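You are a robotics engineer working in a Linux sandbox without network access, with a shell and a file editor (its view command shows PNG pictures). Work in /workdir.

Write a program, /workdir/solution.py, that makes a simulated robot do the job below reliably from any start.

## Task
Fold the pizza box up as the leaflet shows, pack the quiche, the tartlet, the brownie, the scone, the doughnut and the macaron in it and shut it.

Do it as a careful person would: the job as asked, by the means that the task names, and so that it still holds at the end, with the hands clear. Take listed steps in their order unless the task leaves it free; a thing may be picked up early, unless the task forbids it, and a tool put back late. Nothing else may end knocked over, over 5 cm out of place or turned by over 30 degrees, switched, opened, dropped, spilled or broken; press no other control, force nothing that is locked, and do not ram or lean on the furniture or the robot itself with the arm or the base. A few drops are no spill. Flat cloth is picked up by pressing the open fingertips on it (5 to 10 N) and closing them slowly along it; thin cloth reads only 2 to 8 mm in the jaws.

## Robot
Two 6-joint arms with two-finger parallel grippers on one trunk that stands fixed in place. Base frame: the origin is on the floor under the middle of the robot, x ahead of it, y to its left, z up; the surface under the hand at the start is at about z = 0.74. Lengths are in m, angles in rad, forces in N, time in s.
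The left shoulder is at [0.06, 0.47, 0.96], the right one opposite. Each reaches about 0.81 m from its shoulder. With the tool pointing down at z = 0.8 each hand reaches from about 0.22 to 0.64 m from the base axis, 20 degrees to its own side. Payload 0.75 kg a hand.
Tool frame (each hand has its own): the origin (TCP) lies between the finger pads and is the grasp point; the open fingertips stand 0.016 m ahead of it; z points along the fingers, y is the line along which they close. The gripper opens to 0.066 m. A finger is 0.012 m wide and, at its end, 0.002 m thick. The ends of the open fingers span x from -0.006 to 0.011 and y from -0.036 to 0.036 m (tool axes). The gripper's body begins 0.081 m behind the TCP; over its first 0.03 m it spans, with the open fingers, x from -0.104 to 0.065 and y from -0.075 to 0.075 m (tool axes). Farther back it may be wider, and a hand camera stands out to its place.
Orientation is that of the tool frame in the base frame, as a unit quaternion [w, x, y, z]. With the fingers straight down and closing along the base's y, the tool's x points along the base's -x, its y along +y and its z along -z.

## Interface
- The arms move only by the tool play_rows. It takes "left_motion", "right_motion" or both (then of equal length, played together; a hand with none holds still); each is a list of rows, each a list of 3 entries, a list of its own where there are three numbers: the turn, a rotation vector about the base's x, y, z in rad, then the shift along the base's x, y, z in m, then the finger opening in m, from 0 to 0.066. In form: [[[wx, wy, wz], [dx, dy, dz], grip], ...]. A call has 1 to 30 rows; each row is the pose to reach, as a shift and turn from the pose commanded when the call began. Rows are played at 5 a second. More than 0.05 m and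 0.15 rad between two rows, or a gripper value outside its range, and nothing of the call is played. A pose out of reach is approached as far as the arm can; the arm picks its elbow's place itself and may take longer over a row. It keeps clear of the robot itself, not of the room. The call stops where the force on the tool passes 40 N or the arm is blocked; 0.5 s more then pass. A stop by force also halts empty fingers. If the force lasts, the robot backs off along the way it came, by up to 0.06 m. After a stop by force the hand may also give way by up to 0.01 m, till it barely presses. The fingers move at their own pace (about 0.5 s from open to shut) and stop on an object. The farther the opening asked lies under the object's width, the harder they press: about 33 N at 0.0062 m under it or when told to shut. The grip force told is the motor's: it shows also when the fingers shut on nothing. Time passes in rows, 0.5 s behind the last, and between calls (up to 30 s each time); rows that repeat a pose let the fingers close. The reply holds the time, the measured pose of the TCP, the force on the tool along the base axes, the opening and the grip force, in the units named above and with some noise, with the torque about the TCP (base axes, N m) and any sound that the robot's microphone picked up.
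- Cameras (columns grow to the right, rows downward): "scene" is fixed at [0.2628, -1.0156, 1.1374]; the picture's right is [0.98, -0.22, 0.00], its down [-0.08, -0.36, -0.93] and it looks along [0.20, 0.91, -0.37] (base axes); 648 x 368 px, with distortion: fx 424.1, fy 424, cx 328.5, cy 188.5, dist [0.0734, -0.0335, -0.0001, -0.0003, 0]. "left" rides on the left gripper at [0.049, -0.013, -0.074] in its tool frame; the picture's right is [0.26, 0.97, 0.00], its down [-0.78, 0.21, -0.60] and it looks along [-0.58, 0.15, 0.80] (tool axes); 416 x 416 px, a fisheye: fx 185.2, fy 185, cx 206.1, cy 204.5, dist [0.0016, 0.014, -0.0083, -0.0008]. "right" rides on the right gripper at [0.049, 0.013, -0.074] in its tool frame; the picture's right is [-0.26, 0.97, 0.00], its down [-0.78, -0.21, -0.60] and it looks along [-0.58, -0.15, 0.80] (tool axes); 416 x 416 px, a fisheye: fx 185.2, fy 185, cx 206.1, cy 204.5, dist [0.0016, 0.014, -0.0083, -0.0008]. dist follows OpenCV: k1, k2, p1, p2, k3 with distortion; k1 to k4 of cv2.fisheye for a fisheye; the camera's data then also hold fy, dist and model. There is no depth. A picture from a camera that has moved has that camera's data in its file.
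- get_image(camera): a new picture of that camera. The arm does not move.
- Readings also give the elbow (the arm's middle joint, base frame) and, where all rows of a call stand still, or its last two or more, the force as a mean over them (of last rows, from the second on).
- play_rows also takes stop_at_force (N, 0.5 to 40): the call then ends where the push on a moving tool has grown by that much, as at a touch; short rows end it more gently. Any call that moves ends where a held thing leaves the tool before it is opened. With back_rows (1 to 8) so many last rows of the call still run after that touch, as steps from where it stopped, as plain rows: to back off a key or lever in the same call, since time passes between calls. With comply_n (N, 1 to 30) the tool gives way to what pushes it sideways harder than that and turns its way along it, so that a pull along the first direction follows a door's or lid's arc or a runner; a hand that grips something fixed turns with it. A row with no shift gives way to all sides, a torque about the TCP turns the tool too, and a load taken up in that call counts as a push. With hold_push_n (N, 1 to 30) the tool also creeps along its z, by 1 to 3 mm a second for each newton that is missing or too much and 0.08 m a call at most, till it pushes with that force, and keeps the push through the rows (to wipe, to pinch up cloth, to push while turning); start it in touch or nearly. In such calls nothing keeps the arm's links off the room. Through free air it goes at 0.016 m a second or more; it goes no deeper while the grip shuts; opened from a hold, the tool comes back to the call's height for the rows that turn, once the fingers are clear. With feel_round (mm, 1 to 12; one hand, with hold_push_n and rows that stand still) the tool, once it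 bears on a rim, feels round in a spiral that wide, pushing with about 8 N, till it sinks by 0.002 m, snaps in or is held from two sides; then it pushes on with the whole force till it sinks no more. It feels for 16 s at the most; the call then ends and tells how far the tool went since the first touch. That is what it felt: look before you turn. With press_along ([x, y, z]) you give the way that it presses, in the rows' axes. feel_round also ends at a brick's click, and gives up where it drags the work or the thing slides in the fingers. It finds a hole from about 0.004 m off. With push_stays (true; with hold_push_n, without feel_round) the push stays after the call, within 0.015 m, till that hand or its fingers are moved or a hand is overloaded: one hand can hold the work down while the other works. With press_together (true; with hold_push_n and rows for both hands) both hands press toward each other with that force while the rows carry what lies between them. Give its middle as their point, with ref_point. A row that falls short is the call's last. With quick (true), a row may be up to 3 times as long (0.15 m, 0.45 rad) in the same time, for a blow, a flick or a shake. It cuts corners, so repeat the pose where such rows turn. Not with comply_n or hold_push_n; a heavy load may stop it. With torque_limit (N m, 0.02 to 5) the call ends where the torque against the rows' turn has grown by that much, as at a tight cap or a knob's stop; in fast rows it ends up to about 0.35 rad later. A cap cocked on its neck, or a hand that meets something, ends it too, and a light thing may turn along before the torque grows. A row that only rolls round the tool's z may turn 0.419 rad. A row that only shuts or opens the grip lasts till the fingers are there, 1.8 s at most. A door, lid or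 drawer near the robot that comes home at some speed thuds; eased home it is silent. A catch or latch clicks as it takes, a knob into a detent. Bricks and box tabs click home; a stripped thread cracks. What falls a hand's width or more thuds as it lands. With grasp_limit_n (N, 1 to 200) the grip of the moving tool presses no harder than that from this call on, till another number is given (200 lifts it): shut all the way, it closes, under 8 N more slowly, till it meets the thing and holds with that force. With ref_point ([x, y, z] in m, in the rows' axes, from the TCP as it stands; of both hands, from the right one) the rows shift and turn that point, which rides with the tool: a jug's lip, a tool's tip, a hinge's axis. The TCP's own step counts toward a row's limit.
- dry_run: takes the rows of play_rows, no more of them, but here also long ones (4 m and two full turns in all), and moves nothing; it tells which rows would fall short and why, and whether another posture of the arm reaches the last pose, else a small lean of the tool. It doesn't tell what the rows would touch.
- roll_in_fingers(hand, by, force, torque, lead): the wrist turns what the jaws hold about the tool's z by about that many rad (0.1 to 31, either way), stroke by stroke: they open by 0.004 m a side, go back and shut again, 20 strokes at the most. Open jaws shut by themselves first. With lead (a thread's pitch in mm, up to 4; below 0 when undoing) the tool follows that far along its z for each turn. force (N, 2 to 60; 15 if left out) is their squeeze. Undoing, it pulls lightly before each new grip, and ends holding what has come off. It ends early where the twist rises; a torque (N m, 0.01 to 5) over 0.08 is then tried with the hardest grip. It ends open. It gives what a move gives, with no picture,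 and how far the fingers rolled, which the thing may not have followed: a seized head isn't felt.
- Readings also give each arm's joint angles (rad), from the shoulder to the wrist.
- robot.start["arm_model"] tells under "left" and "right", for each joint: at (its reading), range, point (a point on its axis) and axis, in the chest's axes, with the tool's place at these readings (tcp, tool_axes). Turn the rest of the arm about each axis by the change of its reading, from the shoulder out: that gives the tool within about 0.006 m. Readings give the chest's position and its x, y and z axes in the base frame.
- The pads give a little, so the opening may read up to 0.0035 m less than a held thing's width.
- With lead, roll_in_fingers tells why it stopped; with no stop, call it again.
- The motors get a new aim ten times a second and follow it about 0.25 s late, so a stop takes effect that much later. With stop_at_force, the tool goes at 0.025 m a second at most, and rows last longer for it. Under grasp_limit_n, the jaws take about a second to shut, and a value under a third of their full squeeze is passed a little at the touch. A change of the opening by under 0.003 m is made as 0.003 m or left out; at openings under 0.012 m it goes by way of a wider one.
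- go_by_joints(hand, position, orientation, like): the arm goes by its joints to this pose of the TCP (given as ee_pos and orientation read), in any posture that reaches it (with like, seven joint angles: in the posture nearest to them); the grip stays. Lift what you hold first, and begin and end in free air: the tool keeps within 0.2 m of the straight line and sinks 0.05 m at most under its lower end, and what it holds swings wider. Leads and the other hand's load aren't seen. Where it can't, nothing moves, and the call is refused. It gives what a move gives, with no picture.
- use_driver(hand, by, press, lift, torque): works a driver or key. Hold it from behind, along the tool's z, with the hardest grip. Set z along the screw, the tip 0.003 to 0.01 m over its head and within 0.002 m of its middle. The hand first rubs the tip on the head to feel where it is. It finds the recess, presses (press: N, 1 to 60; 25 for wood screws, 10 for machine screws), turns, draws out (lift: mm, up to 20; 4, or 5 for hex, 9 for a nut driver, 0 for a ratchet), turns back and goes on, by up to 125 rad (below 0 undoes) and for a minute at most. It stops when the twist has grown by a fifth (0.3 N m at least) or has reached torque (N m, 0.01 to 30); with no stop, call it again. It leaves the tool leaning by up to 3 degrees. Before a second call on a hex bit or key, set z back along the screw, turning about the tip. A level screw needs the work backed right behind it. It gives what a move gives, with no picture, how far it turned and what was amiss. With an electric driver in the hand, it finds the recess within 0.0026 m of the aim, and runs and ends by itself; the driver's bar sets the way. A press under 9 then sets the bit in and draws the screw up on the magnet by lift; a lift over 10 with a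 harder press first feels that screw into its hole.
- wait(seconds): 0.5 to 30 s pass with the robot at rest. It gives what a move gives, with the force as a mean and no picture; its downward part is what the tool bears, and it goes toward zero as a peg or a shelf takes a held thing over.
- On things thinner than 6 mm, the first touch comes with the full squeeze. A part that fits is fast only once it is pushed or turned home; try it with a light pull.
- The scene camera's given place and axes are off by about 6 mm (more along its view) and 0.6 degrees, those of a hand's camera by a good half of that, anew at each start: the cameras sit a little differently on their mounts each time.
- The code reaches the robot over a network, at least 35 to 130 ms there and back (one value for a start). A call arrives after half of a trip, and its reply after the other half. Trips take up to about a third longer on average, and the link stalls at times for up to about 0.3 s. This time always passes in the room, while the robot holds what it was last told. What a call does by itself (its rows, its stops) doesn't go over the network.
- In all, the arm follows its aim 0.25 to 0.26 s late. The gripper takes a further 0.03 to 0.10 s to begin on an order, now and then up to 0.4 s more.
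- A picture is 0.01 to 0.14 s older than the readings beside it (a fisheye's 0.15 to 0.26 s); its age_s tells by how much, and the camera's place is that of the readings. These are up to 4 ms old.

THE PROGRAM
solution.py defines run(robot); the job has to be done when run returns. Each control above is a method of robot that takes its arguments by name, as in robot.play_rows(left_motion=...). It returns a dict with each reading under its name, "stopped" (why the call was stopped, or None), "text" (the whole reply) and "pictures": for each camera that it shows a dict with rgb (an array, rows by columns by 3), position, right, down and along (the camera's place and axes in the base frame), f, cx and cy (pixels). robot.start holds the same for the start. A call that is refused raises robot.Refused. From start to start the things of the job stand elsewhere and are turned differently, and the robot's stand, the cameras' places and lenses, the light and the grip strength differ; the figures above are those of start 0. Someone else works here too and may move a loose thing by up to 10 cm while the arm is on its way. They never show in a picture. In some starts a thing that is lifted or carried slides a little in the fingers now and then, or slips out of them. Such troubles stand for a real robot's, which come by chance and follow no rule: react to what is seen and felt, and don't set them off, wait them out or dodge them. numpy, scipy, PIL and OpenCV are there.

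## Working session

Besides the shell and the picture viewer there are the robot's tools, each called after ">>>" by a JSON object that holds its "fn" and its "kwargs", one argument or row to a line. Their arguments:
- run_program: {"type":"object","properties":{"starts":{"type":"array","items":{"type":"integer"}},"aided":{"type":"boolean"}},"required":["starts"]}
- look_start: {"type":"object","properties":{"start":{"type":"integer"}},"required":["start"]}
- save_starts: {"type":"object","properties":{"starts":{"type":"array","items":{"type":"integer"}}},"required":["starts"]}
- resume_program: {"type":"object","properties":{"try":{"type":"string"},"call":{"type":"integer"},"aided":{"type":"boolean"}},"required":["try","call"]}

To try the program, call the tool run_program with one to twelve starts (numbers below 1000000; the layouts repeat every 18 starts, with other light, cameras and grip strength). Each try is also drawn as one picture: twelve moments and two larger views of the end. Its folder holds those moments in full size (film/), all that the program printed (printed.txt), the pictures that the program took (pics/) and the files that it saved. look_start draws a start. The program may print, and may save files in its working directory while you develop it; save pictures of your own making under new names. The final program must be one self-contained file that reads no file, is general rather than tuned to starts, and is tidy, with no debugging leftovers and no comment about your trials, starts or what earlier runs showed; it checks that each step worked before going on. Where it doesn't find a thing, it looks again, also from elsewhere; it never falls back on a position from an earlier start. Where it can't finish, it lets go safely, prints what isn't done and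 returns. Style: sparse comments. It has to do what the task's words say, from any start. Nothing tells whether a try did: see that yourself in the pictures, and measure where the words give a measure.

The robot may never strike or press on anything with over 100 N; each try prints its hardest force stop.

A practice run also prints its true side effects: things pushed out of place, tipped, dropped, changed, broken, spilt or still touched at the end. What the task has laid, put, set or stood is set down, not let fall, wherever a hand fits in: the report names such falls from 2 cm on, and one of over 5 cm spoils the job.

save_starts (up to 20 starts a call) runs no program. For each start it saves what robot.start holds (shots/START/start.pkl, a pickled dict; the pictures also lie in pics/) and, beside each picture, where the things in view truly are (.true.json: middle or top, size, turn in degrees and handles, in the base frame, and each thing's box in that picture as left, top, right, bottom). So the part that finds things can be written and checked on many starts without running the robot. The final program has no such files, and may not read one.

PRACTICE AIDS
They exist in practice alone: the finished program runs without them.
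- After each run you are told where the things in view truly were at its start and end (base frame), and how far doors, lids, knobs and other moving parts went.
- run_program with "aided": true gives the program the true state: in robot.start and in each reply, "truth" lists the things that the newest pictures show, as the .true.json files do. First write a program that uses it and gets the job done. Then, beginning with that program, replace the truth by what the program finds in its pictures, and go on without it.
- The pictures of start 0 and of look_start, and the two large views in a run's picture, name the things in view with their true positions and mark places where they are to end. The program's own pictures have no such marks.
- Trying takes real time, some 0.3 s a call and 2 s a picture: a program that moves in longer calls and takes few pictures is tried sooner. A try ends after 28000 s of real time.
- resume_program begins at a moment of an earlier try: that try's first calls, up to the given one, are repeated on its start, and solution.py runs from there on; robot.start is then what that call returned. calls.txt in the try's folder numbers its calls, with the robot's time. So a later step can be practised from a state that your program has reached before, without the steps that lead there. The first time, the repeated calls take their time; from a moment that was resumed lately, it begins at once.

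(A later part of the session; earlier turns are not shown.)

```bash
cd /workdir; cat src/arm.py src/devlog.py src/dev.py
```

```text
STIFFNESS = vec(108, 312, 212, 67, 138, 31)
FRICTION = vec(4.5, 11.7, 6.5, 2.8, 3, 4) * 1e-3
SCATTER = vec(1.3, 1.3, 2.2, 3, 3.5, 3.5) * 1e-3
SLACK = vec(1.2, 1.2, 2, 3, 3, 3) * 1e-3
DECK = (0.175, 0.84)
OTHER = dict(zip(HANDS, HANDS[::-1]))


class Trouble(Exception):
    pass


def sag(hand, q):
    T, on, axes = chain(hand, q)
    return (np.cross(T[:3, 3] - 0.1 * T[:3, 2] - on, EZ) * axes).sum(1) * vec(0, .044, .04, .09, .06, 0)


def held(R, point, local=TIP):
    """The tool pose with these axes that has the tool's point `local` at `point`."""
    return frame(R, point - R @ local)


def raised(T, height):
    return frame(T[:3, :3], T[:3, 3] + height * EZ)


def line(A, B, step=0.03, turn=0.1):
    n = int(max(np.linalg.norm(B[:3, 3] - A[:3, 3]) / step, np.linalg.norm(logr(B[:3, :3] @ A[:3, :3].T)) / turn)) + 1
    return [blend(A, B, k / n) for k in range(1, n + 1)]


def through(poses, step=0.03, turn=0.1):
    return [T for A, B in zip(poses, poses[1:]) for T in line(A, B, step, turn)]


def backed(T, distance):
    return T @ frame(p=(0, 0, -distance))


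def wrench(T, force, at=TIP):
    return np.r_[force, np.cross(T[:3, :3] @ at, force)]


def strain(hand, poses):
    """How awkward the worst stretch of this path is; over 1 it can't be played."""
    worst, q = 0, None
    for T in poses[:1] + through(poses, 0.06, 0.25):
        last, q = q, ik(hand, T, q)
        worst = max(worst, (stretch(hand, T) - 0.53) / 0.06, (0.4 - np.minimum(q - Q_LOW, Q_HIGH - q).min()) / 0.3,
                    (0.45 - q[4]) / 0.4, 0 if last is None else (np.abs(q - last).max() - 0.3) / 0.5)
    return worst


FINGER = np.array([(.003, .003, .008, .006), (.002, .006, -.007, .010), (0, .009, -.025, .015), (0, .012, -.048, .022)])
PALM = np.array([(.05, 0, -.08, .025), (-.045, 0, -.125, .025), (-.083, 0, -.115, .03), (0, 0, -.13, .036), (0, 0, -.17, .04),
                 (0, 0, -.21, .04), (.005, .02, -.095, .026), (.005, -.02, -.095, .026)])


def balls(hand, T, width):
    """Spheres that stand for the hand and forearm, from the fingertips back."""
    fingers = [(x, s * (width / 2 + y), z, r) for x, y, z, r in FINGER for s in (-1, 1)]
    tool = np.vstack([fingers, [(.005, s * max(.04, width / 2 + .021), -.092, .022) for s in (-1, 1)], PALM])
    on = chain(hand, ik(hand, T))[1]
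    return np.vstack([np.c_[apply(T, tool[:, :3]), tool[:, 3]], np.c_[np.linspace(on[3], on[2], 6)[1:], np.full(5, .04)]])


def gap(a, b):
    return (np.linalg.norm(a[:, None, :3] - b[:, :3], axis=2) - a[:, None, 3] - b[:, 3]).min()


def slab_gap(spheres, T, shape):
    """The least distance from spheres to a flat convex outline in the frame T."""
    p = apply(inv(T), spheres[:, :3])
    return (np.hypot(beyond(p, shape).clip(0), p[:, 2]) - spheres[:, 3]).min()


def whole_arm(hand, T, width):
    on = chain(hand, ik(hand, T))[1]
    return np.vstack([balls(hand, T, width), np.c_[np.linspace(on[2], on[0] - 0.1 * EZ, 9), np.full(9, .05)]])


class Arm:
    """Turns true tool poses into commands, allowing for sag, friction, play and the force to be put on."""

    def __init__(self, hand, world, reply):
        self.hand, self.world = hand, world
        self.way, self.grip, self.extra = np.zeros(6), OPEN, np.zeros(6)
        self.lag = np.c_[np.zeros(6), FRICTION]
        self.doubt = np.array([np.diag([0.004**2, (0.25 * f)**2]) for f in FRICTION])
        self.take(reply)
        self.resync(fk(hand, self.q + sag(hand, self.q)))

    def take(self, reply):
        self.read = tool_frame(reply, self.hand)
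        self.q = joints(reply, self.hand)
        if stretch(self.hand, self.read) < 0.59 and abs(self.q[4]) > 0.3:
            self.q = ik(self.hand, self.read, self.q)
        self.width = reply[self.hand + '_grip_width']
        self.squeeze = reply[self.hand + '_finger_force']
        self.force = np.array(reply.get(self.hand + '_mean force', reply[self.hand + '_wrist_force']))

    def resync(self, command):
        self.command, self.goal, self.wanted, self.load = command, self.pose, self.q.copy(), np.zeros(6)
        self.doubt[:, 0, 0] += 0.006**2

    @property
    def pose(self):
        return self.world.tool(self.hand, self.q, self.way, self.read)

    def plan(self, poses, loads):
        """For each pose: the command, and what the joints should then read."""
        rows, way = [], self.way
        wanted = self.wanted if self.load.any() or self.extra.any() else self.q
        active = np.full(6, self.extra.any())
        for T, load in zip(poses, loads):
            q = ik(self.hand, T, wanted)
            step = q - self.world.error(self.hand, q, way) - wanted
            moves = (step * way > 0) & (active | (np.abs(step) > SLACK / 2)) | (np.abs(step) > SLACK * np.where(active, 0.5, 1.5))
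            way, active = np.where(moves, np.sign(step), way), active | moves
            wanted = np.where(moves, q - self.world.error(self.hand, q, way), wanted)
            push = jacobian(self.hand, q).T @ load / STIFFNESS
            aimed = wanted + sag(self.hand, wanted) + self.lag[:, 0] + self.lag[:, 1] * np.where(active, way, np.clip(2 * push / FRICTION, -0.7, 0.7)) + push + self.extra
            rows.append((fk(self.hand, aimed), way, wanted, T, load))
        return rows

    def learn(self, before):
        """After a move through free air: how far each joint rests behind its command."""
        behind = ik(self.hand, self.command, self.q) - self.q - sag(self.hand, self.q)
        self.doubt[:, 0, 0] += min(0.005 * np.linalg.norm(self.q - before), 0.004)**2
        for j in np.flatnonzero(np.abs(self.q - before) > 0.004):
            h = vec(1, self.way[j])
            spread = h @ self.doubt[j] @ h + SCATTER[j]**2
            gain = self.doubt[j] @ h / spread
            self.lag[j] += gain * np.clip(behind[j] - h @ self.lag[j], -3 * spread**0.5, 3 * spread**0.5)
            self.doubt[j] -= np.outer(gain, h @ self.doubt[j])


class Body:
    def __init__(self, robot):
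        self.robot, self.world = robot, World()
        self.arm = {h: Arm(h, self.world, robot.start) for h in HANDS}
        self.sounds, self.fixtures = [], []

    def take(self, reply):
        for arm in self.arm.values():
            arm.take(reply)
        self.sounds += [str(v) for k, v in reply.items() if 'sound' in k or 'hear' in k]

    def play(self, hand, poses, grips=None, loads=None, free=False, firm=0.0, carrying=False, **options):
        """Move a hand through true poses, with an opening and a push for each or for all."""
        arm, n = self.arm[hand], len(poses)
        grips = np.broadcast_to(arm.grip if grips is None else grips, n).clip(0, OPEN)
        arm.extra = np.clip(arm.extra + firm * (arm.wanted - arm.q), -0.08, 0.08) if firm else np.zeros(6)
        todo = list(zip(arm.plan(poses, np.broadcast_to(0.0 if loads is None else loads, (n, 6))), grips))
        while todo:
            rows, A, before = [], arm.command, arm.q
            for row, grip in todo:
                rows += [((C, *row[1:]), grip) for C in line(rows[-1][0][0] if rows else A, row[0], 0.048, 0.145)]
            part, todo = rows[:30], rows[30:]
            motion = [[logr(C[:3, :3] @ A[:3, :3].T).tolist(), (C[:3, 3] - A[:3, 3]).tolist(), float(g)] for (C, *_), g in part]
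            reply = self.robot.play_rows(**{hand + '_motion': motion}, **options)
            self.take(reply)
            (arm.command, arm.way, arm.wanted, arm.goal, arm.load), arm.grip = part[-1]
            short = [v for k, v in reply.items() if 'out of reach' in k]
            gave = re.search(r'row (\d+).*left the tool', reply['stopped'] or '')
            if gave and not carrying:
                arm.command, todo = arm.read, rows[min(int(gave[1]), len(part)) - 1:]
            elif reply['stopped'] or short:
                print('stopped:', reply['stopped'], *short)
                arm.resync(arm.read)
                return False
        if free:
            arm.learn(before)
        return True

    def move(self, hand, T, grip=None, step=0.03, exact=None, **options):
        """A straight move through free air; with `exact`, the fingertips end within about that of their place."""
        arm = self.arm[hand]
        poses = line(arm.goal, T, step)
        if exact and len(poses) > 1:
            poses.insert(-1, blend(poses[-2], T, 0.75))
        if not self.play(hand, poses, grip, free=True, **options):
            return False
        for _ in range(2 if exact else 0):
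            if self.miss(hand) > exact:
                self.play(hand, [T], free=True)
        return True

    def miss(self, hand):
        arm = self.arm[hand]
        tips = [TIP + s * arm.width / 2 * EY for s in (-1, 1)]
        return np.linalg.norm(apply(arm.pose, tips) - apply(arm.goal, tips), axis=1).max()

    def room(self, hand, poses, width=OPEN, skip=(), tips=0, frames=None):
        """The least gap to anything, leaving out the panels `skip` and the first `tips` spheres of each finger."""
        spheres = np.vstack([balls(hand, T, w)[2 * tips:] for T, w in zip(poses, np.broadcast_to(width, len(poses)))])
        other, frames = self.arm[OTHER[hand]], frames or self.world.frames()
        x, z, r = spheres[:, 0], spheres[:, 2], spheres[:, 3]
        gaps = [slab_gap(spheres, frames[n], PANELS[n][3]) for n in NAMES if n not in skip]
        gaps += [(z - r).min() - TABLE, (np.hypot((x - DECK[0]).clip(0), (z - DECK[1]).clip(0)) - r).min()]
        gaps += [gap(spheres, balls(other.hand, other.pose, other.width)) - 0.01]
        return min(gaps + [slab_gap(spheres, T, shape) for T, shape in self.fixtures])

    def cost(self, hand, poses, width=OPEN, margin=0.012, tips=3, **options):
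        awkward = strain(hand, poses)
        if awkward > 3:
            return 10 + awkward
        return awkward + 3 * max(0, awkward - 0.9) + max(0, margin - self.room(hand, poses, width, tips=tips, **options)) * 100

    def travel(self, hand, T, grip=None, **options):
        """To T by the safest of a few ways: out of the present place, across by the joints, and in."""
        arm = self.arm[hand]
        width = max(arm.width, grip or 0)

        def ways(X):
            return [[X]] + [[X, raised(X, h)] for h in (0.03, 0.07, 0.12, 0.2)] + \
                   [[X, backed(X, d), raised(backed(X, d), h)] for d in (0.04, 0.09) for h in (0, 0.06, 0.14)]

        def rated(X, w):
            least = min(0.015, self.room(hand, [X], w, tips=1) - 0.002)
            return [(max(0, strain(hand, P) - max(0.9, strain(hand, [X]))) * 10 + len(through(P)) * 0.01 +
                     max(0, least - self.room(hand, [X] + through(P, 0.015), w, tips=1)) * 300, P) for P in ways(X)]

        def across(A, B):
            return [fk(hand, q) for q in np.linspace(ik(hand, A, arm.q), ik(hand, B), 14)]

        pairs = sorted(((a + b, out, back) for a, out in rated(arm.goal, arm.width) for b, back in rated(T, width)), key=lambda k: k[0])
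        best = (np.inf,)
        for base, out, back in pairs:
            if base < best[0]:
                total = base + max(0, 0.03 - self.room(hand, across(out[-1], back[-1]), width)) * 60
                best = min(best, (total, out, back), key=lambda k: k[0])
        _, out, back = best
        if best[0] > 1.2: print('travel cost', hand, round(best[0], 2), len(out), len(back))  #dev
        if len(out) > 1:
            self.play(hand, through(out), free=True)
        try:
            self.jump(hand, back[-1])
        except self.robot.Refused:
            print('refused')  #dev
            self.play(hand, across(out[-1], back[-1]), free=True)
        if len(back) > 2:
            self.move(hand, back[1], grip)
        self.move(hand, T, grip, **options)

    def jump(self, hand, T):
        """Go by the joints, which also makes the commanded pose known again."""
        arm = self.arm[hand]
        q = ik(hand, T) - self.world.error(hand, ik(hand, T), 0)
        q = q + sag(hand, q)
        C, before = fk(hand, q), arm.q
        x, y, z, w = Rot.from_matrix(C[:3, :3]).as_quat()
        self.take(self.robot.go_by_joints(hand=hand, position=C[:3, 3].tolist(), orientation=[w, x, y, z],
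                                          like=np.insert(q, 2, 0).tolist()))
        arm.way = np.where(np.abs(arm.q - before) > 0.01, np.sign(arm.q - before), arm.way)
        arm.command, arm.goal, arm.wanted, arm.load, arm.extra = C, arm.pose, arm.q, np.zeros(6), np.zeros(6)
        arm.learn(before)

    def picture(self, camera):
        cam = self.robot.get_image(camera=camera)['pictures'][camera]
        spheres = np.vstack([whole_arm(h, a.pose, a.width) for h, a in self.arm.items() if h != camera])
        if camera == 'scene':
            return View(cam, camera).mask(camera_frame(cam), spheres)
        arm, mount = self.arm[camera], self.world.mount(camera)
        return View(cam, camera, arm.q, arm.way, arm.read).mask(arm.pose @ mount, spheres, mount, arm.width)


import pickle as _pk, base64 as _b64, copy as _cp


class Logged:
    def __init__(self, robot):
        self.r, self.log, self.states, self.first = robot, [], {}, 0
        self.start, self.Refused = robot.start, robot.Refused
        self.log.append(('start', {}, robot.start, None))
        self.note, self.B = None, None

    def __getattr__(self, name):
        def call(**kw):
            if self.B is not None:
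                self.states[self.count] = freeze(self.B)
            r = getattr(self.r, name)(**kw)
            self.log.append((name, kw, r, self.note))
            self.note = None
            return r
        return call

    @property
    def count(self):
        return self.first + len(self.log) - 1

    def save(self):
        if self.B is not None:
            self.states[self.count] = freeze(self.B)
        _pk.dump(self.log, open('log.pkl', 'wb'))
        _pk.dump((self.first, self.states), open('states.pkl', 'wb'))


def freeze(B):
    d = {k: v for k, v in vars(B).items() if k not in ('robot', 'world', 'arm')}
    return _pk.dumps(dict(body=d, world={k: v for k, v in vars(B.world).items() if k != 'debug'},
                          arm={h: {k: v for k, v in vars(a).items() if k != 'world'} for h, a in B.arm.items()}))


def thaw(cls, robot, text):
    first, raw = _pk.loads(_b64.b64decode(text))
    s = _pk.loads(raw)
    B = cls.__new__(cls)
    vars(B).update(s['body'])
    B.robot, B.world, B.arm = robot, World(), {}
    vars(B.world).update(s['world'])
    for h in HANDS:
        a = B.arm[h] = Arm.__new__(Arm)
        vars(a).update(s['arm'][h])
        a.world = B.world
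        vars(a).setdefault('extra', np.zeros(6))
    robot.first = first
    vars(B).setdefault('fixtures', [])
    return B


TRUE = {'side+': 'left side', 'side-': 'right side', 'front ear+': 'left front ear', 'front ear-': 'right front ear',
        'back ear+': 'left back ear', 'back ear-': 'right back ear', 'wing+': 'left lid wing', 'wing-': 'right lid wing',
        'front': 'front wall', 'top': 'wall top', 'inner': 'inner wall', 'back': 'back wall', 'lid': 'lid', 'flap': 'lid flap'}
SHORT = {k: k.replace('front ear', 'fe').replace('back ear', 'be').replace('side', 's').replace('wing', 'w') for k in TRUE}
SEEN = {}


def truth(reply):
    return {t['name']: t for t in reply.get('truth', [])}


def tell(B, label, hand=None, least=1.5):
    t = truth(B.robot.log[-1][2])
    s = f'{B.robot.count} {label}:'
    for k, n in TRUE.items():
        a = t.get('pizza box ' + n)
        if a and abs(a['now'] - SEEN.get(k, 0)) > least:
            s += f" {SHORT[k]}={a['now']:.0f}"
            SEEN[k] = a['now']
    if 'pizza box' in t:
        b = t['pizza box']
        p = vec(*np.multiply(b['centre'], 1e3), wrap(np.radians(b['yaw'] - 180)) * 57.3, b['tilt'])
        if np.abs(p - SEEN.get('box', 0)).max() > 2.5:
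            s += " box(%.0f,%.0f,%.0f,%.0f,t%.0f)" % tuple(p)
            SEEN['box'] = p
    for h in ([hand] if isinstance(hand, str) else hand or []):
        a = B.arm[h]
        p = (apply(a.pose, TIP) - apply(a.goal, TIP)) @ B.world.box[:3, :3] * 1e3
        s += f" {h[0]}({p[0]:.0f},{p[1]:.0f},{p[2]:.0f}) w{a.width*1e3:.0f} g{a.squeeze:.0f} F({a.force[0]:.0f},{a.force[1]:.0f},{a.force[2]:.0f})"
    extra = [k for k in B.robot.log[-1][2] if not k.startswith(('left', 'right', 'chest', 'clock', 'truth', 'text', 'stop', 'pictures', 'taken', 'heard'))]
    s += ''.join(f' <{k}: {B.robot.log[-1][2][k]}>' for k in extra)
    if B.sounds:
        s += ' ' + str(B.sounds)
        B.sounds.clear()
    print(s)


def begin(robot, cls=Body):
    if RESUME:
        B = thaw(cls, robot, RESUME)
    else:
        B = cls(robot)
        if 'truth' in robot.start:
            b = truth(robot.start)['pizza box']
            B.world.forget(B.world.at['box'], [b['centre'][0], b['centre'][1], wrap(np.radians(b['yaw'] - 180))], [.002, .002, .01])
    robot.B = B
    return B


def cheat(B):
    """Start the tracker from the truth."""
    t = truth(B.robot.log[-1][2])
    W = B.world
    for k, n in TRUE.items():
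        a = t.get('pizza box ' + n)
        if a and abs(np.radians(a['now']) - W.angles[k]) > .03:
            W.set_angle(k, np.radians(a['now']), .03)
    b = t.get('pizza box')
    W.loosen()
    if b and np.linalg.norm(W.get('box')[:2] - b['centre'][:2]) > .006:
        W.forget(W.at['box'], [b['centre'][0], b['centre'][1], wrap(np.radians(b['yaw'] - 180))], [.003, .003, .015])


def look(B, hand, fingers=True):
    v = B.picture(hand)
    cheat(B)
    if fingers and hand != 'scene':
        B.world.see_fingers(v, B.arm[hand].width)
    return B.world.see(v)


def run(robot):
    np.set_printoptions(precision=4, suppress=True, linewidth=170)
    robot = Logged(robot)
    try:
        job(robot)
    finally:
        robot.save()
```

```bash
cd /workdir; cat src/f1.py src/f2.py src/f3.py src/f4.py
```

```text
import itertools


def crease(W, name, s=0.0):
    parent, at, way, _ = PANELS[name]
    x = vec(*way, 0)
    return W.frames()[parent] @ frame(np.array([x, np.cross(EZ, x), EZ]).T, vec(*at, 0) + s * np.abs(np.cross(x, EZ)))


def finger(F, c, pitch, x, z, roll, w):
    """The tool with the low corner of its inner fingertip at (x, z) of a crease's frame."""
    R = ry(-roll) @ rx(pitch) @ aim(-EZ, c * EY)
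    corner = TIP - np.clip(c * pitch * 10, -1, 1) * 0.0049 * EX
    return F @ held(R, vec(x, 0, z), corner - c * w / 2 * EY)


LENGTH = {'side': .0496, 'wing': .0418, 'flap': .0416, 'top': .0543, 'front': .057}
SPOTS = {'side': (0, -.03, .03, -.06, .06), 'wing': (-.01, -.04, .02), 'flap': (0, -.03, .03), 'top': (0, -.015, .015), 'front': (0,)}


def choose(W, name, hands=HANDS):
    best = None
    for h, c, pitch, s in itertools.product(hands, (-1, 1), (0, .15, -.15, .3, -.3, .45, -.45), SPOTS[name.strip('+-')]):
        F = crease(W, name, s)
        cost = strain(h, [finger(F, c, pitch, 0, .05, -.05, OPEN), finger(F, c, pitch, 0, 0, .5, .05), finger(F, c, pitch, -.05, 0, .9, .04)])
        cost += abs(pitch) + abs(s) * 3 + .05 * abs(ik(h, finger(F, c, pitch, 0, 0, 0, OPEN))[5])
        if best is None or cost < best[0]:
            best = cost, h, c, pitch, s
    print('choose', name, best)
    return best[1:]


def total(W, name):
    return W.angles[name] + (W.angles['inner'] if name == 'top' else 0)


def lift(B, name, h, c, pitch, s, press=18, squeeze=7):
    W, arm, L = B.world, B.arm[h], LENGTH[name.strip('+-')]
    a, low, top = .0025, -.05, .9
    F = crease(W, name, s)
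    w = a + L * np.cos(total(W, name)); w0 = min(OPEN, w + .007)
    def at(x, z, roll, w): return finger(F, c, pitch, x, z, roll, w)
    def down(T, w, f=press): return wrench(T, -f * EZ, TIP - c * w / 2 * EY)
    out = .02 * (name == 'front')
    B.travel(h, at(out - a, .03, low, w0), w0); look(B, h)
    F = crease(W, name, s)
    if out: B.move(h, at(out - a, .009, low, w0))
    B.move(h, at(-a, .007, low, w0), exact=.0015); tell(B, 'over', h)
    T = at(-a, .001, low, w0)
    B.play(h, [T] * 4, loads=[down(T, w0, f) for f in np.linspace(2, press, 4)]); tell(B, 'press', h)
    ws = np.r_[w0, np.linspace(w0, w, 4), w]
    B.play(h, [at(-a, .001, low, x) for x in ws], 0.0, down(T, w), grasp_limit_n=squeeze); tell(B, 'close', h)
    w = arm.width
    P = [at(-a, .001, r, w - .003 * r) for r in np.linspace(low, top, 12)[1:]]
    B.play(h, P, 0.0, [down(T, w) for T in P]); tell(B, 'roll', h)
    w = arm.width
    B.play(h, [at(-a - .002, z, top, w) for z in (.002, .007)] + [at(-a - .004, .009, top, .062)] * 2, [0, 0, .062, .062])
    B.play(h, line(arm.goal, at(-a - .02, .03, top, OPEN)) + line(at(-a - .02, .03, top, OPEN), at(-a - .004, .07, 0, OPEN)), OPEN, free=True)
    n = look(B, h); tell(B, f'off {n[0]}/{n[1]}')


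def push(B, name, h, c, pitch, s, press=15, want=np.radians(180), hard=0, hold=0):
    W, arm, L = B.world, B.arm[h], LENGTH[name.strip('+-')]
    F = crease(W, name, s)
    t0 = total(W, name)
    a = min(.060 - L * np.cos(t0), .028 if name == 'top' else L + .004)
    top = min(.87, np.arcsin(min(1, .026 / a)))
    end = min(want, top + np.arccos(max(-1, (.003 - a * np.cos(top)) / L)))
    def at(x, z, roll, w): return finger(F, c, pitch, x, z, roll, w)
    def down(T, w, f=press): return wrench(T, -f * EZ, TIP - c * w / 2 * EY)
    B.travel(h, at(-a, .06, 0, OPEN), OPEN)
    B.move(h, at(-a, .007, 0, OPEN), exact=.0015)
    T = at(-a, .001, 0, OPEN)
    B.play(h, [T] * 4, loads=[down(T, OPEN, f) for f in np.linspace(2, press, 4)]); tell(B, f'press a={a:.3f} end={np.degrees(end):.0f}', h)
    def fold(th, z=.001):
        phi = np.clip(.65 * (th - t0 - .25), 0, top)
        w = a * np.cos(phi) + L * np.cos(th - phi) + .0015 if th - phi < np.pi / 2 else (.0015 + a * np.sin(th)) / np.sin(th - phi)
        w = min(OPEN, w + .004 * (name == 'top') * min(1, th / 2))
        return at(-a, z, phi, w), w
    last = t0
    for th in np.linspace(t0, end, 4)[1:]:
        P = [fold(t) for t in np.linspace(last, th, 7)]; last = th
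        B.play(h, [p for p, w in P], [w for p, w in P], [down(p, w) for p, w in P], grasp_limit_n=8 if th < 1.4 else 20); tell(B, f'slide {np.degrees(th):.0f}', h)
    if hold:
        B.take(B.robot.wait(seconds=hold)); tell(B, f'held {hold}', h)
    if hard:
        for f in np.linspace(hard / 2, hard, 2):
            T, w = fold(np.radians(140 + .8 * f))
            normal = F[:3, :3] @ vec(-.4, 0, -.92)
            B.play(h, [T] * 3, w - .003, down(T, w, 6) + wrench(T, f * normal, TIP + c * w / 2 * EY), grasp_limit_n=200); tell(B, f'hard {f:.0f}', h)
        T, w = fold(np.radians(135))
        B.play(h, [T] * 2, w, down(T, w, 8))
        end = np.radians(135)
    P = [fold(t, z) for t, z in zip(np.linspace(end, t0 - .1, 14), [.001] * 12 + [.003, .008])]
    B.play(h, [p for p, w in P] + line(P[-1][0], at(-a, .07, 0, OPEN)), [P[0][1]] + [w for p, w in P[:-1]] + [OPEN] * len(line(P[-1][0], at(-a, .07, 0, OPEN))),
           [down(p, w, np.interp(k, [0, 2, 10, 13], [press, 9, 9, 0])) for k, (p, w) in enumerate(P)] + [np.zeros(6)] * len(line(P[-1][0], at(-a, .07, 0, OPEN))))
    n = look(B, h); tell(B, f'off {n[0]}/{n[1]}')


def fold_up(B, name, hands=HANDS, pushes=2):
    W = B.world
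    how = choose(W, name, hands)
    for k in range(4):
        if total(W, name) > .55: break
        lift(B, name, *how)
    else:
        raise Trouble(name)
    for k in range(pushes):
        if k == pushes - 1 and name[0] == 's': push(B, name, *how, want=np.radians(138), hard=20)
        else: push(B, name, *how)


def parking(h):
    return frame(aim(-EZ, -EX), (.28, -SIGN[h] * .33, .98))


def survey(B, h, v):
    B.travel(h, B.world.box @ held(aim(-EZ + .3 * unit((B.world.box[:3, 3] - SHOULDER[h]) * [1, 1, 0]), SIGN[h] * -EY - .5 * EX), vec(-.03, v, .14)), OPEN)
    print('survey', h, look(B, h))


def leaning(hand, point, tilt, spin=0.0):
    out = unit((point - SHOULDER[hand]) * [1, 1, 0])
    return aim(out * np.sin(tilt) - EZ * np.cos(tilt), -rz(spin) @ out)


def pin(B, h, local, force=12, least=.3):
    W, arm = B.world, B.arm[h]
    def at(z, tilt):
        p = apply(W.box, vec(*local, z))
        return held(leaning(h, p, tilt), p, TIP + .0049 * EX * (tilt > .1))
    tilt = min(np.arange(-.2, .8, .05), key=lambda t: strain(h, [at(.08, t), at(0, t)]) + abs(t - least))
    B.travel(h, at(.06, tilt), 0.0); look(B, h, False)
    B.move(h, at(.007, tilt), exact=.002)
    T = at(.001, tilt)
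    B.play(h, [T] * 4, loads=[wrench(T, -f * EZ) for f in np.linspace(2, force, 4)]); tell(B, f'pin tilt {tilt:.2f}', h)


def unpin(B, h):
    arm = B.arm[h]
    B.play(h, [raised(arm.goal, .002)] + line(arm.goal, raised(arm.goal, .08)), free=True)



def ear_poses(W, name, c, pitch, roll):
    sx, sy = (1 if name[-1] == '+' else -1), (1 if name[0] == 'f' else -1)
    rest = W.angles['side' + name[-1]]
    R = ry(sx * roll) @ rx(pitch) @ aim(-EZ, c * EY)
    inward = -sx * np.sign(R[0, 1])
    def at(th, up=0, back=False):
        t = 1.58 if back else np.interp(th, [1.3, 2.0], [rest, 1.55])
        u, d = .046 * np.sin(th) - .008 * np.clip(1.8 - th, 0, 1), .046 * np.cos(th) + .009 - np.interp(th, [1.6, 2.8], [0, .004])
        w = np.clip(u + (.002 if back else np.interp(th, [1.4, 2.0], [.02, .002])), 0.002, OPEN)
        p = vec(sx * (.0965 + .042 * np.cos(t) - u), sy * (.098 + d), .042 * np.sin(t) + u * np.cos(t) + up)
        return W.box @ held(R, p, TIP - .016 * EZ + inward * w / 2 * EY), w
    return at


def ear(B, name, h, end=3.0):
    W, arm = B.world, B.arm[h]
    best = None
    for c, pitch, roll in itertools.product((-1, 1), np.arange(-.6, .61, .15), (0, .15, -.15, .3, -.3)):
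        at = ear_poses(W, name, c, pitch, roll)
        cost = strain(h, [at(-.3, .04)[0], at(-.3)[0], at(1.5)[0], at(3)[0]]) + .8 * abs(pitch) + 1.5 * abs(roll)
        cost += .05 * abs(ik(h, at(0)[0])[5])
        if best is None or cost < best[0]: best = cost, c, pitch, roll
    print('ear', name, h, np.round(best, 2))
    at = ear_poses(W, name, *best[1:])
    B.travel(h, *at(-.3, .045)); look(B, h)
    at = ear_poses(W, name, *best[1:])
    B.move(h, *at(-.3), exact=.003)
    marks = [-.3, .5, 1, 1.5, 2, 2.5, end]
    for a, b in zip(marks, marks[1:]):
        P, ws = zip(*[at(t) for t in np.linspace(a, b, 5)[1:]])
        B.play(h, P, ws, grasp_limit_n=15); tell(B, f'ear {np.degrees(b):.0f}', h)
    P, ws = zip(*[at(t, 0, True) for t in np.linspace(end, 1.2, 14)[1:]] + [at(1.2, 0, True), at(1.2, .02, True), at(1.2, .05)])
    B.play(h, P, (arm.grip,) + ws[:-1], free=True)
    n = look(B, h); tell(B, f'off {n[0]}/{n[1]}')


def place(B, h, x, y, yaw, side='side-', s=0.0):
    W, arm = B.world, B.arm[h]
    sx = 1 if side[-1] == '+' else -1
    target = frame(rz(yaw), (x, y, TABLE + CARD / 2))
    t = W.angles[side]
    def at(box, c, pitch, up=0):
        return box @ held(rx(pitch) @ aim(-EZ, c * EY), vec(sx * (.0965 + .04 * np.cos(t)), s, .028 + up))
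    c, pitch = min(itertools.product((-1, 1), np.arange(-.6, .61, .15)), key=lambda k: abs(k[1]) + strain(h, [at(W.box, *k, .05), at(W.box, *k), at(target, *k)]))
    B.travel(h, at(W.box, c, pitch, .05)); look(B, h)
    B.move(h, at(W.box, c, pitch), exact=.002)
    B.play(h, [arm.goal] * 3, 0.0, grasp_limit_n=20); tell(B, 'gripped', h)
    B.move(h, at(target, c, pitch), step=.008); tell(B, 'moved', h)
    B.play(h, [arm.goal] * 3 + line(arm.goal, at(target, c, pitch, .06)), .035)
    n = look(B, h); tell(B, f'off {n[0]}/{n[1]}')


def full(B, label, h):
    t = truth(B.robot.log[-1][2])
    tell(B, label, h, .4)




def along(a): return vec(np.cos(a), np.sin(a))
def outward(a): return vec(np.sin(a), -np.cos(a))


def on_inner(front, top, inner, r):
    return .05 * along(front) + .007 * along(front + top) + r * along(front + top + inner) + .0015 * outward(front + top + inner)


def straddle(W, outer, inner, fl, fu, c, pitch, s):
    d, F = inner - outer, crease(W, 'front', s)
    w = np.linalg.norm(d)
    T = finger(F, c, pitch, *inner, -np.arctan2(d[1], -d[0]), w)
    load = sum(wrench(T, F[:3, :3] @ vec(f[0], 0, f[1]), TIP + side * c * w / 2 * EY) for f, side in ((fl, 1), (fu, -1)))
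    return T, w, load


def jaws(outer, tilt, fl=(0, 0), w=OPEN):
    return vec(*outer), outer + w * vec(-np.cos(tilt), np.sin(tilt)), vec(*fl), vec(0, 0)


def raise_front(B, h):
    W, arm = B.world, B.arm[h]
    t0, i0, lean = W.angles['top'], W.angles['inner'], .42
    down = -vec(np.sin(lean), np.cos(lean))
    def first(f):
        a = f + t0 + i0
        E = on_inner(f, t0, i0, .0473)
        d = np.interp(f, [0, .5, .9], [E[1] * 0 + (on_inner(0, t0, i0, .0473)[1] - .002) / np.cos(lean), .012, .02])
        tip = E + d * down if a < np.pi / 2 - lean else on_inner(f, t0, i0, .0473 - d)
        return jaws(tip, lean, -outward(a) * np.interp(f, [0, .26, 1.5], [0, 1, 2.5]) - along(a) * np.interp(f, [0, .5, .9], [3, 2, 0]))
    def second(top):
        inner, r = np.interp(top, [t0, 1.5], [i0, .3]), np.interp(top, [t0, .8], [.027, .012])
        return jaws(on_inner(1.53, top, inner, r), np.interp(top, [t0, 1.2], [lean, .3]), -outward(1.53 + top + inner) * (.05 + .13 * top) / (r + .007))
    start = first(0)[0]
    states = [jaws(start + (.012, .05), lean), jaws(start + (.012, .002), lean)] + [first(f) for f in np.linspace(0, 1.5, 7)] + [second(t) for t in np.linspace(t0, 1.5, 8)[1:]]
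    best = min((strain(h, [straddle(W, *k, c, p, s)[0] for k in states[::2]]) + abs(p) + 5 * abs(s), c, p, s)
               for c in (-1, 1) for p in np.arange(-.6, .61, .1) for s in (0, -.015, .015))
    print('raise', np.round(best, 2))
    how = best[1:]
    B.travel(h, *straddle(W, *states[0], *how)[:2]); look(B, h); B.picture('right')
    B.move(h, *straddle(W, *states[1], *how)[:2], exact=.002); full(B, 'behind', h)
    states = states[1:]
    for k, (a, b) in enumerate(zip(states, states[1:])):
        P, ws, loads = zip(*[straddle(W, *[x + t * (y - x) for x, y in zip(a, b)], *how) for t in np.linspace(0, 1, 4)[1:]])
        B.play(h, P, ws, loads, firm=.5 * (k > 3)); full(B, f'step {k}', h)
        if B.miss(h) > .018: break
    B.take(B.robot.wait(seconds=6)); full(B, 'held', h)
    B.play(h, [straddle(W, *jaws(p, .3), *how)[0] for p in (vec(-.015, .062), vec(0, .07), vec(.02, .08), vec(.04, .09))], free=True)
    look(B, h); full(B, 'off', h)


def roll_in(B, h):
    W, arm = B.world, B.arm[h]
    def moment(f, p): return p[0] * f[1] - p[1] * f[0]
    def state(front, top, inner, bend=1.0, back=0.0):
        psi = top + inner
        a, r = front + psi, np.interp(psi, [1.7, 2.5], [.031, .038])
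        tip = on_inner(front, top, inner, r) + back * outward(a)
        low = np.interp(psi, [1.5, 2.5], [.034, .026])
        d = tip - low * along(front) - .004 * outward(front)
        tilt = min(.8, np.arctan2(d[1], -d[0]))
        fu = -outward(a) * bend * .17 / r
        fl = -outward(front) * max(0, .13 - moment(fu, tip)) / low * (tilt < .8)
        return tip + min(OPEN, np.linalg.norm(d)) * vec(np.cos(tilt), -np.sin(tilt)), tip, fl, fu
    def path():
        f0, t0, i0 = [W.angles[n] for n in ('front', 'top', 'inner')]
        o, t, *_ = state(f0, t0, i0, 0, .015)
        P = [(o + (0, .05), t + (0, .05), vec(0, 0), vec(0, 0)), state(f0, t0, i0, 0, .015)]
        P += [state(f0 + k * (1.42 - f0), t0 + .15 * k, i0 + .08 * k, .5 * k) for k in np.linspace(0, 1, 4)]
        for psi in np.linspace(t0 + i0 + .23, 2.5, 7)[1:]:
            top = np.interp(psi, [t0 + i0 + .23, 1.9, 2.5], [t0 + .15, 1.4, 1.5])
            P.append(state(np.interp(psi, [2, 2.5], [1.42, 1.5]), top, psi - top))
        return P + [jaws((.002, .02), -.15, w=w) for w in (.028, .02, .012)]
    best = min((strain(h, [straddle(W, *k, c, p, s)[0] for k in path()[::2]]) + abs(p) + 5 * abs(s), c, p, s)
               for c in (-1, 1) for p in np.arange(-.6, .61, .1) for s in (0, -.02, -.04))
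    print('roll', np.round(best, 2))
    how = best[1:]
    B.travel(h, *straddle(W, *path()[0], *how)[:2]); look(B, h); B.picture('right')
    states = path()[1:]
    B.move(h, *straddle(W, *states[0], *how)[:2], exact=.002); full(B, 'behind', h)
    for k, (a, b) in enumerate(zip(states, states[1:])):
        P, ws, loads = zip(*[straddle(W, *[x + t * (y - x) for x, y in zip(a, b)], *how) for t in np.linspace(0, 1, 4)[1:]])
        B.play(h, P, ws, loads, firm=.6 if k < 11 else .01, grasp_limit_n=200); full(B, f'step {k} w{ws[-1] * 1e3:.0f}', h)
        if B.miss(h) > .02: break
    B.play(h, [arm.goal] * 3, 0.0, firm=.01); full(B, 'squeeze', h)
    B.play(h, [straddle(W, *jaws((.002, .019), t, w=.01), *how)[0] for t in (-.1, -.05, 0, 0)], 0.0); full(B, 'upright', h)
    B.play(h, [arm.goal] * 3, arm.width + .006); full(B, 'ease', h)
    B.play(h, [arm.goal] * 3, OPEN); full(B, 'open', h)
    B.move(h, raised(arm.goal, .06))
    look(B, h); full(B, 'off', h)
```

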